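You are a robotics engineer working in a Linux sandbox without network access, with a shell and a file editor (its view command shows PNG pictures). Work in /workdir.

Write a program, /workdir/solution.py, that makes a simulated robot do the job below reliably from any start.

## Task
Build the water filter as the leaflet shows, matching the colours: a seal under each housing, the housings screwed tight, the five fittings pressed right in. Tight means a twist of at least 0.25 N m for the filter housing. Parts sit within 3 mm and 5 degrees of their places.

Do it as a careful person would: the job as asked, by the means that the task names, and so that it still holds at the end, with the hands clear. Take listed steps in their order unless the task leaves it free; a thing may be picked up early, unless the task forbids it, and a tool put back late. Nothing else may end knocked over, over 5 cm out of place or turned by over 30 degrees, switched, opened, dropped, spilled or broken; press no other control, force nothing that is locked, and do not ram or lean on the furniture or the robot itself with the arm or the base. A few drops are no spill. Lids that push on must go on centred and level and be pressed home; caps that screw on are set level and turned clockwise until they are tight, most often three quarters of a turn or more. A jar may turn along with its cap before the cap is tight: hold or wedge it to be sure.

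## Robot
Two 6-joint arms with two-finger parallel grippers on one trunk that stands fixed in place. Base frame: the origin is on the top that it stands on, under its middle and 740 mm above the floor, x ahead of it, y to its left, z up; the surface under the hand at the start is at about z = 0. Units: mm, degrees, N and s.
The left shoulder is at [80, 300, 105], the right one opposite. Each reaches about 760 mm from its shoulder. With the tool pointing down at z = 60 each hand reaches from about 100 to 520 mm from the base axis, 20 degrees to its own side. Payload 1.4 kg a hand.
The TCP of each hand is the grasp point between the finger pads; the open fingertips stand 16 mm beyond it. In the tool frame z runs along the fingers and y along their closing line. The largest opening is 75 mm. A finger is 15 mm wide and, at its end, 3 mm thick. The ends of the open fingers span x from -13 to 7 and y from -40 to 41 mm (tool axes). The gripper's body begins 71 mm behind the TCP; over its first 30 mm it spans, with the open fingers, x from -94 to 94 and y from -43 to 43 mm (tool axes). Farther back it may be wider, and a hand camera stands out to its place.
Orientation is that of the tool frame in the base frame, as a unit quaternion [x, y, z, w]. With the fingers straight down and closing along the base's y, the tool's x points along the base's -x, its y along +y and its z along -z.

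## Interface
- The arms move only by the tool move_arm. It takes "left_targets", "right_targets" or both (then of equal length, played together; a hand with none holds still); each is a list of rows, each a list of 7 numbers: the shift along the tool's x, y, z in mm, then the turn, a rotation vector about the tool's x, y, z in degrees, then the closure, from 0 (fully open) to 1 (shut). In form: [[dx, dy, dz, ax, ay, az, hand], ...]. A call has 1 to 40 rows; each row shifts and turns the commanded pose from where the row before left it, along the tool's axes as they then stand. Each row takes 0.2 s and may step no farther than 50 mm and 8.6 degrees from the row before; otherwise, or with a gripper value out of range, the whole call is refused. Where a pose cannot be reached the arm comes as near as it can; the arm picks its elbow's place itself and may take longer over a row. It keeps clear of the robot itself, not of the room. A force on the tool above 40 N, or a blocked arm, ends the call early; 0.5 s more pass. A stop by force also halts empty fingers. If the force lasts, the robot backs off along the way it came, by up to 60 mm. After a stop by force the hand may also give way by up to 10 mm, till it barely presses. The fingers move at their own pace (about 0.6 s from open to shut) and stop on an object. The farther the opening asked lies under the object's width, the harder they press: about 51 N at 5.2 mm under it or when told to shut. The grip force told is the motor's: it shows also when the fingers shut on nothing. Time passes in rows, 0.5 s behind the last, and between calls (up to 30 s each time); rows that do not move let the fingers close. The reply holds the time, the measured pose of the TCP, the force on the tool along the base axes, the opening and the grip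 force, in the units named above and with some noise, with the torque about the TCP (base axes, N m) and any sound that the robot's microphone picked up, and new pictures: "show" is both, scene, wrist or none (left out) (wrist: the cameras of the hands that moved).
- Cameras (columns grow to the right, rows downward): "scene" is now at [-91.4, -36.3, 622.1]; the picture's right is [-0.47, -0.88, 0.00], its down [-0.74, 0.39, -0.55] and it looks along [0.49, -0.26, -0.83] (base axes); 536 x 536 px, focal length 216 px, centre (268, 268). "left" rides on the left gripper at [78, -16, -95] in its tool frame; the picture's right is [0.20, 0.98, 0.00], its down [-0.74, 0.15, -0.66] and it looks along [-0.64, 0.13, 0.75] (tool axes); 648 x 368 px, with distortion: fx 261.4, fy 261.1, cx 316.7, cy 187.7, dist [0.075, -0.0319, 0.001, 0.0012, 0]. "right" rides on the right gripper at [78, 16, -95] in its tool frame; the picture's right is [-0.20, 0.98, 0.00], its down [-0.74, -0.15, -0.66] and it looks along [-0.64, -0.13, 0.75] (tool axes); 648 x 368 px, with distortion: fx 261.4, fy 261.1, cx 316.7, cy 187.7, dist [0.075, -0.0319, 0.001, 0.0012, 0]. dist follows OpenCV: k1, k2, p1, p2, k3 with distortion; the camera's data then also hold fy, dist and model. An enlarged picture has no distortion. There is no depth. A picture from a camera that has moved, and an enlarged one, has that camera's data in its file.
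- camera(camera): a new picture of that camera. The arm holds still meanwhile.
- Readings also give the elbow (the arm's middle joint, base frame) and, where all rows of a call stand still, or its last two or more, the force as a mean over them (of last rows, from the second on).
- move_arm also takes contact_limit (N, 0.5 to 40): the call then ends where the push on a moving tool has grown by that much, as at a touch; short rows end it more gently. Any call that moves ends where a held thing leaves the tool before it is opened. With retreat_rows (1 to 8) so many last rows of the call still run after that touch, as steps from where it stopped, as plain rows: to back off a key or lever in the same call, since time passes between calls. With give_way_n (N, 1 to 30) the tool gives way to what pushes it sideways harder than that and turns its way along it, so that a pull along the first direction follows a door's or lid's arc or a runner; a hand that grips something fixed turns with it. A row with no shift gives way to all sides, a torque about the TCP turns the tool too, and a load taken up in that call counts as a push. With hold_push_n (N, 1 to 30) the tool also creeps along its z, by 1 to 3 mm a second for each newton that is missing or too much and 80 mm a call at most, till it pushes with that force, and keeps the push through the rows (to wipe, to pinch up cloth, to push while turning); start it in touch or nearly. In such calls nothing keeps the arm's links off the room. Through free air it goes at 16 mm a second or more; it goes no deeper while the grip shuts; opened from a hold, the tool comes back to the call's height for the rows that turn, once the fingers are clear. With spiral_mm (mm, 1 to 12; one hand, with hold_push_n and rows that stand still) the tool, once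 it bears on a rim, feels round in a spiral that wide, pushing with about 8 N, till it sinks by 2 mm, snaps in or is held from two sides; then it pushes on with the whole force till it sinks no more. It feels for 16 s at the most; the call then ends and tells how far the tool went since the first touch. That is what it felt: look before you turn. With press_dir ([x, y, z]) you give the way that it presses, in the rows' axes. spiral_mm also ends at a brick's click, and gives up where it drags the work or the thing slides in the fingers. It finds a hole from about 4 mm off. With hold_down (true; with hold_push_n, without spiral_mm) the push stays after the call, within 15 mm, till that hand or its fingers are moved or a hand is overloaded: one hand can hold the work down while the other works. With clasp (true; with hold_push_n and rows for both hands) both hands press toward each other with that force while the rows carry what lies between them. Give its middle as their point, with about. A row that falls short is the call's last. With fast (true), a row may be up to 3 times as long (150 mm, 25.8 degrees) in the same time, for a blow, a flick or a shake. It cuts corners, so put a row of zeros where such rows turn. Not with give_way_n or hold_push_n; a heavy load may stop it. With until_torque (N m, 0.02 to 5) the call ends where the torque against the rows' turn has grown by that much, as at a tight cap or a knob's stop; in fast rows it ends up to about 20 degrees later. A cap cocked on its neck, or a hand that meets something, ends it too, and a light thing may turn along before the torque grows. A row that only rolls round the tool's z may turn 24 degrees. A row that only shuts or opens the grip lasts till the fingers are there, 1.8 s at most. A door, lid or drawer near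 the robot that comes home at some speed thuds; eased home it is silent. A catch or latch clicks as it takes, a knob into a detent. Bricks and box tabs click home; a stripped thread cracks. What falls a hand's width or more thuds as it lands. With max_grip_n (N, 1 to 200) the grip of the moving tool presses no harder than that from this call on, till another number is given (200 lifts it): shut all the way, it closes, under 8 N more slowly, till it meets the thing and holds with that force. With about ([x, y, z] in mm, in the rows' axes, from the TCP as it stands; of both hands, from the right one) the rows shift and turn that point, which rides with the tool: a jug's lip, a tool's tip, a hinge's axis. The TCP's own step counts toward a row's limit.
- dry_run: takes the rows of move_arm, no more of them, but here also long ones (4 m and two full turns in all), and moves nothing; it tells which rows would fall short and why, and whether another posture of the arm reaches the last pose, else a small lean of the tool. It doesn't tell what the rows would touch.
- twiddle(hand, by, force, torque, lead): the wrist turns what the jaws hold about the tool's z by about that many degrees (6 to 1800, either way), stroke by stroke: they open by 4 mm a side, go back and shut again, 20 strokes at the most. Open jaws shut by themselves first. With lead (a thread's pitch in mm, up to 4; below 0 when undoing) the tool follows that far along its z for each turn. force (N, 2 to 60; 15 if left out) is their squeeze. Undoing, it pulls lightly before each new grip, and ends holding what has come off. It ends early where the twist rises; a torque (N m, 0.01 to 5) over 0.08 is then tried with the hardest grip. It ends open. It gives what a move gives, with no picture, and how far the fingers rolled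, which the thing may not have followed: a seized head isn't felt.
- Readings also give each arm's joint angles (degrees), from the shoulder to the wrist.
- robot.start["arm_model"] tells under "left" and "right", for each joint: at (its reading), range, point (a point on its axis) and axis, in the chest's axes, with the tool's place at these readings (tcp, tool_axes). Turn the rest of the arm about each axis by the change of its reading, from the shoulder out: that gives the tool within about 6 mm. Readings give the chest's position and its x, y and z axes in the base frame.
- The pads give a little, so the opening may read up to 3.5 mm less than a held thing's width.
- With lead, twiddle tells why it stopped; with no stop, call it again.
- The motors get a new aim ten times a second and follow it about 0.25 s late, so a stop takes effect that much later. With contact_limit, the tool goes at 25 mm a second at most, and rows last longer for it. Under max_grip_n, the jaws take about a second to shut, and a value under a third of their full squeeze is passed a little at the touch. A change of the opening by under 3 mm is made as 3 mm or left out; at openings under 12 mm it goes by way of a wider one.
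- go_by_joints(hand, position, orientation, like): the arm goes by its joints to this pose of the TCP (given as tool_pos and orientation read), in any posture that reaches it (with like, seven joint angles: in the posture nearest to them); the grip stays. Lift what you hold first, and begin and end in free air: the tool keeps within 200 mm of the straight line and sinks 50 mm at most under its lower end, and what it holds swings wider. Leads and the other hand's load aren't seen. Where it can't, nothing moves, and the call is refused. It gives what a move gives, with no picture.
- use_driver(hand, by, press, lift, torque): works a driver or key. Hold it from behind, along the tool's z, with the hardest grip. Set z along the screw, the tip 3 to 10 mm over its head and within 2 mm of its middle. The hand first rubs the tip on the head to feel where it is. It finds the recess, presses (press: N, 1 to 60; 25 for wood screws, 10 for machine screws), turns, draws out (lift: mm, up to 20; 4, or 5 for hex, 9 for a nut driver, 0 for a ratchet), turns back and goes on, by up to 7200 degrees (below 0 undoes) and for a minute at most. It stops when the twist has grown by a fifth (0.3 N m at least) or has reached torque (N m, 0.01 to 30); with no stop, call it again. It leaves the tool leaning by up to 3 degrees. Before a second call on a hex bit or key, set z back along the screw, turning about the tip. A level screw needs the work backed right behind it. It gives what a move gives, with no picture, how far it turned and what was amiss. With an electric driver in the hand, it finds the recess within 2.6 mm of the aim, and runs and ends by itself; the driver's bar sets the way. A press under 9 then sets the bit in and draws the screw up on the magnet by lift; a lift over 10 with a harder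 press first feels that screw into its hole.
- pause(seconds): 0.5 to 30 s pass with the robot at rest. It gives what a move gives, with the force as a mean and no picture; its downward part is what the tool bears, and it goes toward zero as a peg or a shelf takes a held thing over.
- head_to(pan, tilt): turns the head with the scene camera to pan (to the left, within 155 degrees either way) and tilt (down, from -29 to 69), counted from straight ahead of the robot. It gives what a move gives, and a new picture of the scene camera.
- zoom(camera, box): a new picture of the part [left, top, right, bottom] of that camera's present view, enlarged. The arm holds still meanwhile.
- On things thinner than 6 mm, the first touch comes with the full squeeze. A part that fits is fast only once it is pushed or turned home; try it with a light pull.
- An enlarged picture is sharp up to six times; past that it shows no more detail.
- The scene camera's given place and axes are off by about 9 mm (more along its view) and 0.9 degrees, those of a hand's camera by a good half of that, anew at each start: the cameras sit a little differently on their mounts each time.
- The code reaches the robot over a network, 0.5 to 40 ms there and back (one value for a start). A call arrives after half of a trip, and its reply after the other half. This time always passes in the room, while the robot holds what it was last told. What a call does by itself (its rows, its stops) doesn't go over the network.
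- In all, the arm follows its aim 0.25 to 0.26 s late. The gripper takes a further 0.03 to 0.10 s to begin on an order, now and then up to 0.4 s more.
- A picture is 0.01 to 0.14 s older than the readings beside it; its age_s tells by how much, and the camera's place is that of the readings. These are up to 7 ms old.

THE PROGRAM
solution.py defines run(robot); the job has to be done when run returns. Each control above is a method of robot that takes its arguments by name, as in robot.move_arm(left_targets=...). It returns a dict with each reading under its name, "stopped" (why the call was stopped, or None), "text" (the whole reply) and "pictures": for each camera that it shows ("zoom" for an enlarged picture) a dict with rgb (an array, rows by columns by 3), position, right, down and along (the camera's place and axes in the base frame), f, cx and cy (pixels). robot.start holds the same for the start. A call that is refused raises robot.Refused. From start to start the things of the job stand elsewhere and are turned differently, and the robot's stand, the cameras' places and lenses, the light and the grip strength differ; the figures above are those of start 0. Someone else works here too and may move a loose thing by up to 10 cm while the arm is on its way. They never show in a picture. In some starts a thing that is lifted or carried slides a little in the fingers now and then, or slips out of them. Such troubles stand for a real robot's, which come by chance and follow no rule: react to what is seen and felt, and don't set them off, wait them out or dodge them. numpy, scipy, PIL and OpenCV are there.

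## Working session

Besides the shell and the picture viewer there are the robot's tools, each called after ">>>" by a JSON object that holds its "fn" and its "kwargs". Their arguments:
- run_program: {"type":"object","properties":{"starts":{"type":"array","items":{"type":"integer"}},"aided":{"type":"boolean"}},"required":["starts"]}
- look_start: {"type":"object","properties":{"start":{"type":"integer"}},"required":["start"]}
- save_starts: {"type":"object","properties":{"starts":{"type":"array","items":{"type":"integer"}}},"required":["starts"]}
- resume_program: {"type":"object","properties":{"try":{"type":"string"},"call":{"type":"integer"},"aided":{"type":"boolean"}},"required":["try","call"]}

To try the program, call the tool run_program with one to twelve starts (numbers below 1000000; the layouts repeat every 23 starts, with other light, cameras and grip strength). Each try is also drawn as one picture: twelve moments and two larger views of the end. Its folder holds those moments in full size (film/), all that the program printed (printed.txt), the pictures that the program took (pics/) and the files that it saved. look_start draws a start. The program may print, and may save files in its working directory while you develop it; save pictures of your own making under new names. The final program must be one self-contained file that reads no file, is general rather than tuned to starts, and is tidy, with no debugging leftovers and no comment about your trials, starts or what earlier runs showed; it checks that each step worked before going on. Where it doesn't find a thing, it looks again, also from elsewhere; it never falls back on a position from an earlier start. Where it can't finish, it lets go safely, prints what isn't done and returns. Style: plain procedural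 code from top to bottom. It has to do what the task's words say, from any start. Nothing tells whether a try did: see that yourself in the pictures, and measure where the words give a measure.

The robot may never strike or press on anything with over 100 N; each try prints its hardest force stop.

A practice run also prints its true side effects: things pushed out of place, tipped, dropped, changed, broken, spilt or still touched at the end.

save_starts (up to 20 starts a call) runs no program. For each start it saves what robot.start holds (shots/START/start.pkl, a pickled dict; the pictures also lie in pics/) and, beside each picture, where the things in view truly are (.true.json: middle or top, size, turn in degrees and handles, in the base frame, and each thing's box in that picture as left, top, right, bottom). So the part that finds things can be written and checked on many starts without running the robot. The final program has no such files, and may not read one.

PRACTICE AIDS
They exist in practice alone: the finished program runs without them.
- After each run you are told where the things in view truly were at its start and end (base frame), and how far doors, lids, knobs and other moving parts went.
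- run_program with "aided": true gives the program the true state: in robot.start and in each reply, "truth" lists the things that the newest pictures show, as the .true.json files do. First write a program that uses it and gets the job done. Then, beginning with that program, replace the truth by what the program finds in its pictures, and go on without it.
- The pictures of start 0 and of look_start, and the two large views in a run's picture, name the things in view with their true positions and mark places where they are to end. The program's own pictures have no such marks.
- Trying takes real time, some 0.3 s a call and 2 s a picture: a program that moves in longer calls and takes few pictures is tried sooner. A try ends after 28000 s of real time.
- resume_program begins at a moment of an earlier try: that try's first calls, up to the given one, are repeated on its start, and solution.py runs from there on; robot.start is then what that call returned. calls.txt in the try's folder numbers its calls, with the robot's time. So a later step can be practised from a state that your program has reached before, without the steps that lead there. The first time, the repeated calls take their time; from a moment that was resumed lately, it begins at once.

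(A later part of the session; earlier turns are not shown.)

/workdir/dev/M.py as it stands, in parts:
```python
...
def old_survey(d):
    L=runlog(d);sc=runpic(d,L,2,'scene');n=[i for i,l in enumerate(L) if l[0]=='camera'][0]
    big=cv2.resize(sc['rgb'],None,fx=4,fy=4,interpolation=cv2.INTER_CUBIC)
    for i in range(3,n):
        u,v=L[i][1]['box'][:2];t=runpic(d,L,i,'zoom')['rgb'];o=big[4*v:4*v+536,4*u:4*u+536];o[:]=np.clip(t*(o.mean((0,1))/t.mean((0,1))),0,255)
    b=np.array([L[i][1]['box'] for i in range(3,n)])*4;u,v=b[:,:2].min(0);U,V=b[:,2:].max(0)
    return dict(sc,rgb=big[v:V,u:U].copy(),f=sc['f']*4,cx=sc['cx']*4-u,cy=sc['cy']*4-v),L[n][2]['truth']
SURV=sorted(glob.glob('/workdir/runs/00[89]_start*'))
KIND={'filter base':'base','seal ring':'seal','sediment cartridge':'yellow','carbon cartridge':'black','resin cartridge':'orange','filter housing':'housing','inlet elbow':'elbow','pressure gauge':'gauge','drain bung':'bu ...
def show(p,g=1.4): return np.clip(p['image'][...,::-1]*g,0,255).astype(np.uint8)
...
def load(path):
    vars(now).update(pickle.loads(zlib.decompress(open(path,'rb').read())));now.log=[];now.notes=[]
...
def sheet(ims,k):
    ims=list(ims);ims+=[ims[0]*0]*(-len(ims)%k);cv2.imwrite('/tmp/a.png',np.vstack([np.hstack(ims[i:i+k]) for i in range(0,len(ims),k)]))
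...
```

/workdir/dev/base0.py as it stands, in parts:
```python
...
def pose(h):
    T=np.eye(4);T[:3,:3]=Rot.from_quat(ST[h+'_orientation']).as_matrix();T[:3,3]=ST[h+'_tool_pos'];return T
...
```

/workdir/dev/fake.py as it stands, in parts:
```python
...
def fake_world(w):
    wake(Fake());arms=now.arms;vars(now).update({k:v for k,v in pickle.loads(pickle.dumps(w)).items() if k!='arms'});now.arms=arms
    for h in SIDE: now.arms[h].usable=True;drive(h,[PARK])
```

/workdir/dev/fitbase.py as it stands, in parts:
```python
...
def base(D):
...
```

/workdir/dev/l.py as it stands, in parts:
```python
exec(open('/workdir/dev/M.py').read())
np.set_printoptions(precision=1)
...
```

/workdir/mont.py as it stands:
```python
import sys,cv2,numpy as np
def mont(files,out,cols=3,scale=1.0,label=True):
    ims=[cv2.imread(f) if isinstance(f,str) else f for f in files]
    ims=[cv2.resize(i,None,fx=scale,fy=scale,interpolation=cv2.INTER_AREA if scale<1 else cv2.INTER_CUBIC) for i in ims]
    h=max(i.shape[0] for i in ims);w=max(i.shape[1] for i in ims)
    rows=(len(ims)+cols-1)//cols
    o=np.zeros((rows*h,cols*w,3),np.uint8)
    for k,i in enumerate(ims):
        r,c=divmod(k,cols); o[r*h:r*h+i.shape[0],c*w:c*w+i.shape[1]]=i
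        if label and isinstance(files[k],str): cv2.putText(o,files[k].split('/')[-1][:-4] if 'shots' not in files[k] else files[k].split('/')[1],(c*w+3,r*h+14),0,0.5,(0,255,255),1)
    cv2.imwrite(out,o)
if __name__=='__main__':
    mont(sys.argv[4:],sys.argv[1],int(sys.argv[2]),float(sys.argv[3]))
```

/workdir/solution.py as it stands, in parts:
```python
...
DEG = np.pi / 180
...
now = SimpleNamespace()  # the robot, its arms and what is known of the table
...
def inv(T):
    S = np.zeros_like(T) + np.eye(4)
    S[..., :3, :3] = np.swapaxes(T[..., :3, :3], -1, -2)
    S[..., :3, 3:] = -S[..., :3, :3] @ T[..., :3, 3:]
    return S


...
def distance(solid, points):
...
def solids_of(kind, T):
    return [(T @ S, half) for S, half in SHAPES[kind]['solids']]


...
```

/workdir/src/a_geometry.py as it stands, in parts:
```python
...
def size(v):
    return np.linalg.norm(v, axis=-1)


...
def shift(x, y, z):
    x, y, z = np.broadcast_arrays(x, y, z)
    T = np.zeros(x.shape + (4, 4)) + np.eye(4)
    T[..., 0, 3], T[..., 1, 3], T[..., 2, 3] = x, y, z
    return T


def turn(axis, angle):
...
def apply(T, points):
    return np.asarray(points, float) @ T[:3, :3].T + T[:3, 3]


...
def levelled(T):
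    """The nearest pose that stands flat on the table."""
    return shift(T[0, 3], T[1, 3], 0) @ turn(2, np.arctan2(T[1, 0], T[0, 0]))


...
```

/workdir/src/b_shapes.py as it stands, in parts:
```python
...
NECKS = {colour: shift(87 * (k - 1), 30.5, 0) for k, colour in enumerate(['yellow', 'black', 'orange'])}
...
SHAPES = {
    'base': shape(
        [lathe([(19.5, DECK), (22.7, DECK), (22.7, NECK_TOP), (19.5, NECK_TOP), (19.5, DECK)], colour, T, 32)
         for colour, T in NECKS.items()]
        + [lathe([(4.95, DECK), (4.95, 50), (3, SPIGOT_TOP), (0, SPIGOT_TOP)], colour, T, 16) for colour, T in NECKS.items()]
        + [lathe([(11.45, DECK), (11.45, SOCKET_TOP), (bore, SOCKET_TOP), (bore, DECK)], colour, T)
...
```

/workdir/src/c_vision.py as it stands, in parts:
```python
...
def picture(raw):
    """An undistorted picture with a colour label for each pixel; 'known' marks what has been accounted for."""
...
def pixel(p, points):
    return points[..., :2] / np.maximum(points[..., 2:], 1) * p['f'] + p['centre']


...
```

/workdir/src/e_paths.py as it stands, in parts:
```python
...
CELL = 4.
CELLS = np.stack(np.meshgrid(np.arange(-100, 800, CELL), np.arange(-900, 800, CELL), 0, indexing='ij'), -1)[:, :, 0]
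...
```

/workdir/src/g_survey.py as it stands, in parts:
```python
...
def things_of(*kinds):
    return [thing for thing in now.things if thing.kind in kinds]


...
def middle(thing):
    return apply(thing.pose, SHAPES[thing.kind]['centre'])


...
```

View /tmp/a.png

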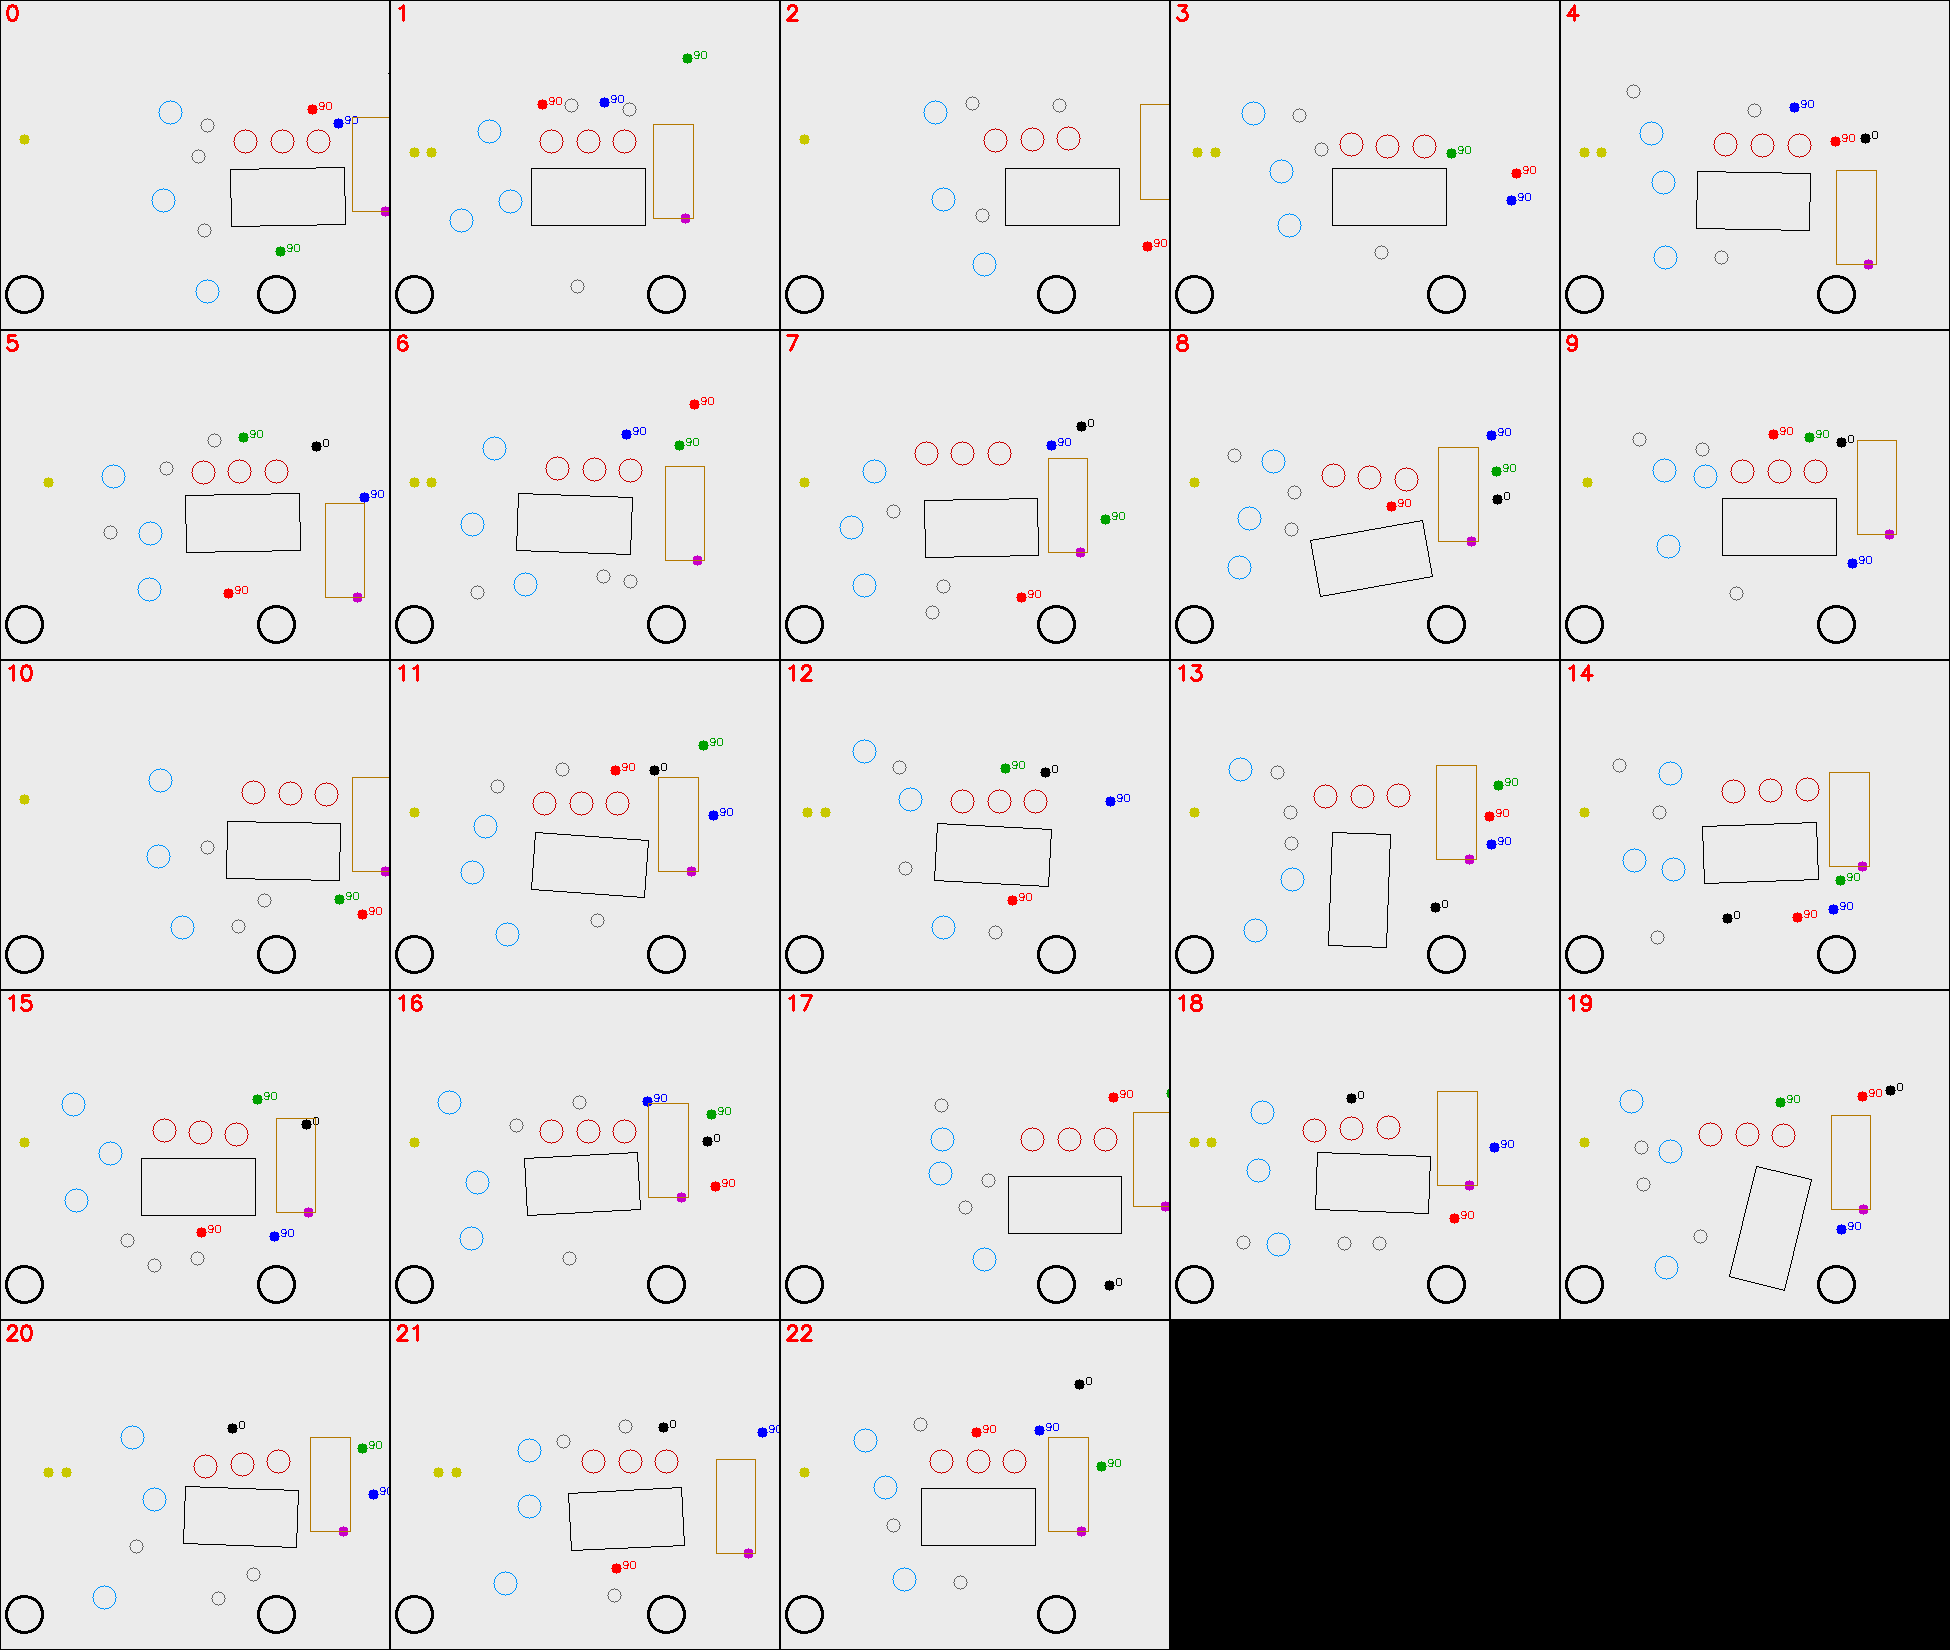

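```bash
cd /workdir && cat dev/fake.py; cat > /tmp/t.py <<'E'
exec(open('/workdir/dev/M.py').read())
ims=[]
for s in (0,3,4,10,17,22):
    d=[d for d in SURV if d.endswith(f'start{s}')][0];raw,tr=old_survey(d);p=picture(raw)
    T={t['name']:t for t in tr['things']} if isinstance(tr,dict) else {t['name']:t for t in tr}
    b=T['filter base']['centre'];u=pixel(p,apply(inv(p['pose']),(380,b[1]-200,0))).astype(int)
    im=np.clip(raw['rgb'][...,::-1]*1.4,0,255).astype(np.uint8);im=cv2.getRectSubPix(im,(900,900),tuple(map(float,u)));im=cv2.resize(im,(640,640),interpolation=cv2.INTER_AREA)
    cv2.putText(im,str(s),(5,25),0,1,(0,0,255),2);ims.append(im)
sheet(ims,3)
E
python /tmp/t.py
```

```text
# kinematic stand-in for the robot, to try planning code offline
class Fake:
    def __init__(s):
        s.C={h:forward(h,np.radians([0,25,-15,80,0,0])) for h in SIDE};s.o={h:75. for h in SIDE};s.rows=0
        eye=lambda h:twist([78,16*SIDE[h],-95,0,0,0])@twist([0,0,0,-.51,-.63,1.69] if h=='right' else [0,0,0,-.63,-.42,1.32])
        s.start=s.reply();s.start['pictures']={}
        for h in SIDE:
            R=np.array([[-.2*SIDE[h],.98,0],[-.74,-.15*SIDE[h],-.66],[-.64,-.13*SIDE[h],.75]]).T;T=s.C[h]@shift(78,16*SIDE[h],-95);R=T[:3,:3]@R
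            s.start['pictures'][h]=dict(position=T[:3,3],right=R[:,0],down=R[:,1],along=R[:,2])
    def reply(s):
        r=dict(stopped=None,text='',pictures={})
        for h,T in s.C.items(): r.update({h+'_tool_pos':T[:3,3],h+'_orientation':Rotation.from_matrix(T[:3,:3]).as_quat(),h+'_opening':s.o[h],h+'_ft_force':[0,0,0],h+'_wrist_torque':[0,0,0]})
        return r
    def move_arm(s,**k):
        for h in SIDE:
            for r in k.get(h+'_targets',[]):
                assert size(np.array(r[:3]))<=50 and size(np.array(r[3:6]))<=8.6
                s.C[h]=s.C[h]@twist(np.r_[r[:3],np.radians(r[3:6])]);s.o[h]=75*(1-r[6]);s.rows+=1
        return s.reply()
def fake_world(w):
    wake(Fake());arms=now.arms;vars(now).update({k:v for k,v in pickle.loads(pickle.dumps(w)).items() if k!='arms'});now.arms=arms
    for h in SIDE: now.arms[h].usable=True;drive(h,[PARK])
```

View /tmp/a.png

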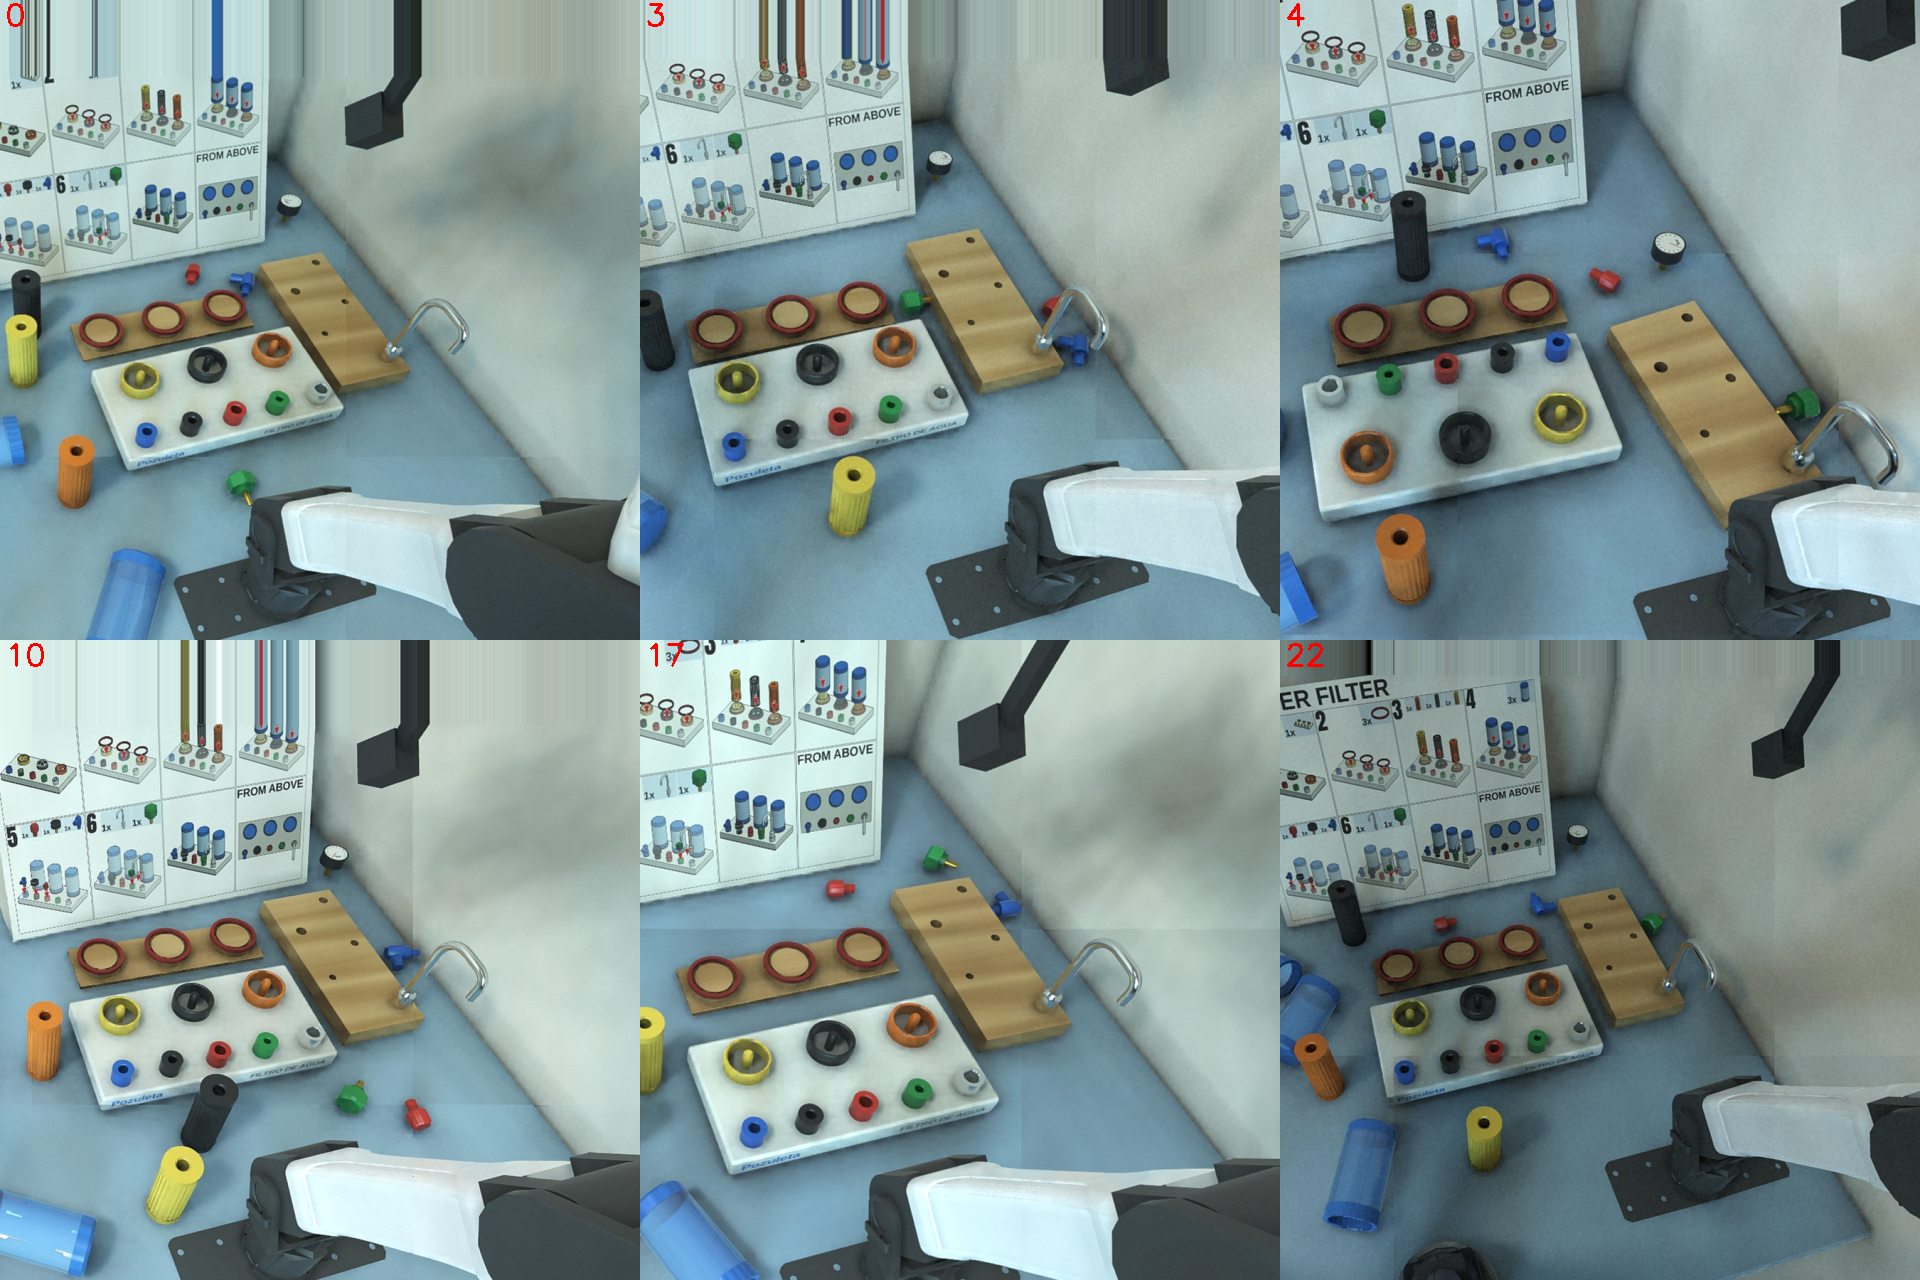

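```bash
cd /workdir && cat > dev/W.py <<'E'
exec(open('/workdir/dev/M.py').read());exec(open('/workdir/dev/fake.py').read());cv2.setNumThreads(1)
WORLDS={int(d.split('start')[-1]):w for k in (0,1) for d,w,tr,D in pickle.load(open(f'/tmp/world{k}.pkl','rb'))}
TRUTHS={int(d.split('start')[-1]):tr for k in (0,1) for d,w,tr,D in pickle.load(open(f'/tmp/world{k}.pkl','rb'))}
def world(s,built=True):
    fake_world(WORLDS[s])
    R=[t for t in now.things if t.kind=='rack'][0];R.pose=levelled(R.pose)
    if R.pose[0,0]<0: R.pose=R.pose@turn(2,np.pi)
    now.things.append(SimpleNamespace(kind='spout',pose=R.pose@shift(-83.5,-29.7,8.5)@turn(2,-90*DEG)@turn(0,3*DEG),seat=None))
    now.things=[t for t in now.things if t.kind!='board' or size(t.pose[:2,3]-R.pose[:2,3])>60]
    tall=now.fields[0][2]==0;tall[CELLS[:,0,0]>740]=0;n,gr,st,_=cv2.connectedComponentsWithStats(tall.astype(np.uint8));new=CELLS[...,0]>740
    for k in range(1,n):
        i,j=np.nonzero(gr==k);front=j[i<i.min()+12];new[i.min():,front.min():front.max()+1]=1
    now.fields[0]=(450,.6,cv2.distanceTransform(1-new.astype(np.uint8),cv2.DIST_L2,5)*CELL);now.wall-=3
    for t in now.things: t.trouble=dict(left=0,right=0)
    if built:
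        now.things=[t for t in now.things if t.kind not in ('seal','housing',*NECKS)]
        for c in NECKS: now.things.append(SimpleNamespace(kind='housing',pose=now.base@NECKS[c]@shift(0,0,35),seat=True))
E
cat > /tmp/t.py <<'E'
exec(open('/workdir/dev/W.py').read())
for s in sorted(WORLDS):
    world(s);R=things_of('rack')[0];o=f'{s} wall {now.wall:.0f} rack edge {R.pose[1,3]-47.3-now.wall:.0f} x {R.pose[0,3]:.0f}:'
    for t in things_of('bung','gauge','elbow','knob'):
        d=apply(t.pose,SHAPES[t.kind]['fine']);g=d[:,1].min()-now.wall
        if g<40: o+=f' {t.kind} {middle(t).round()} axis {t.pose[:2,2].round(1)} wall {g:.0f} rack {distance(solids_of("rack",R.pose)[0],d).min():.0f};'
    print(o)
E
python /tmp/t.py | sed 's/\. / /g; s/\.]/]/g; s/  */ /g'
```

```text
0 wall -647 rack edge 72 x 369:
1 wall -443 rack edge 65 x 354:
2 wall -643 rack edge 65 x 388: knob [ 422 -592 12] axis [-0.3 -0.8] wall 29 rack 1; elbow [ 195 -607 9] axis [-0.1 1 ] wall 15 rack 79;
3 wall -495 rack edge 71 x 372: elbow [ 282 -462 9] axis [ 0.9 -0.5] wall 18 rack 18;
4 wall -467 rack edge 69 x 239: knob [ 212 -426 13] axis [ 0 -1] wall 21 rack 8;
8 wall -439 rack edge 70 x 365: knob [ 418 -413 15] axis [-1 -0.2] wall 10 rack 32; elbow [ 499 -397 9] axis [-0.7 -0.7] wall 14 rack 26;
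10 wall -647 rack edge 67 x 370: elbow [ 365 -626 9] axis [0.3 1 ] wall 1 rack 23; gauge [ 533 -615 18] axis [ 0 -0] wall 15 rack 45;
12 wall -491 rack edge 71 x 358:
13 wall -451 rack edge 89 x 390: knob [ 456 -426 15] axis [-0.8 0.6] wall 11 rack 49; bung [ 383 -405 10] axis [-0.8 -0.6] wall 30 rack 30; elbow [ 307 -411 9] axis [ 0.2 -1 ] wall 19 rack 20;
14 wall -451 rack edge 56 x 376:
17 wall -639 rack edge 67 x 367: elbow [ 431 -597 9] axis [-0.1 -1 ] wall 21 rack 3;
19 wall -447 rack edge 79 x 357:
20 wall -567 rack edge 77 x 374: knob [ 458 -523 15] axis [ 0.5 -0.8] wall 23 rack 18;
22 wall -455 rack edge 70 x 380: knob [ 425 -409 12] axis [-0.9 0.1] wall 33 rack 9;
```

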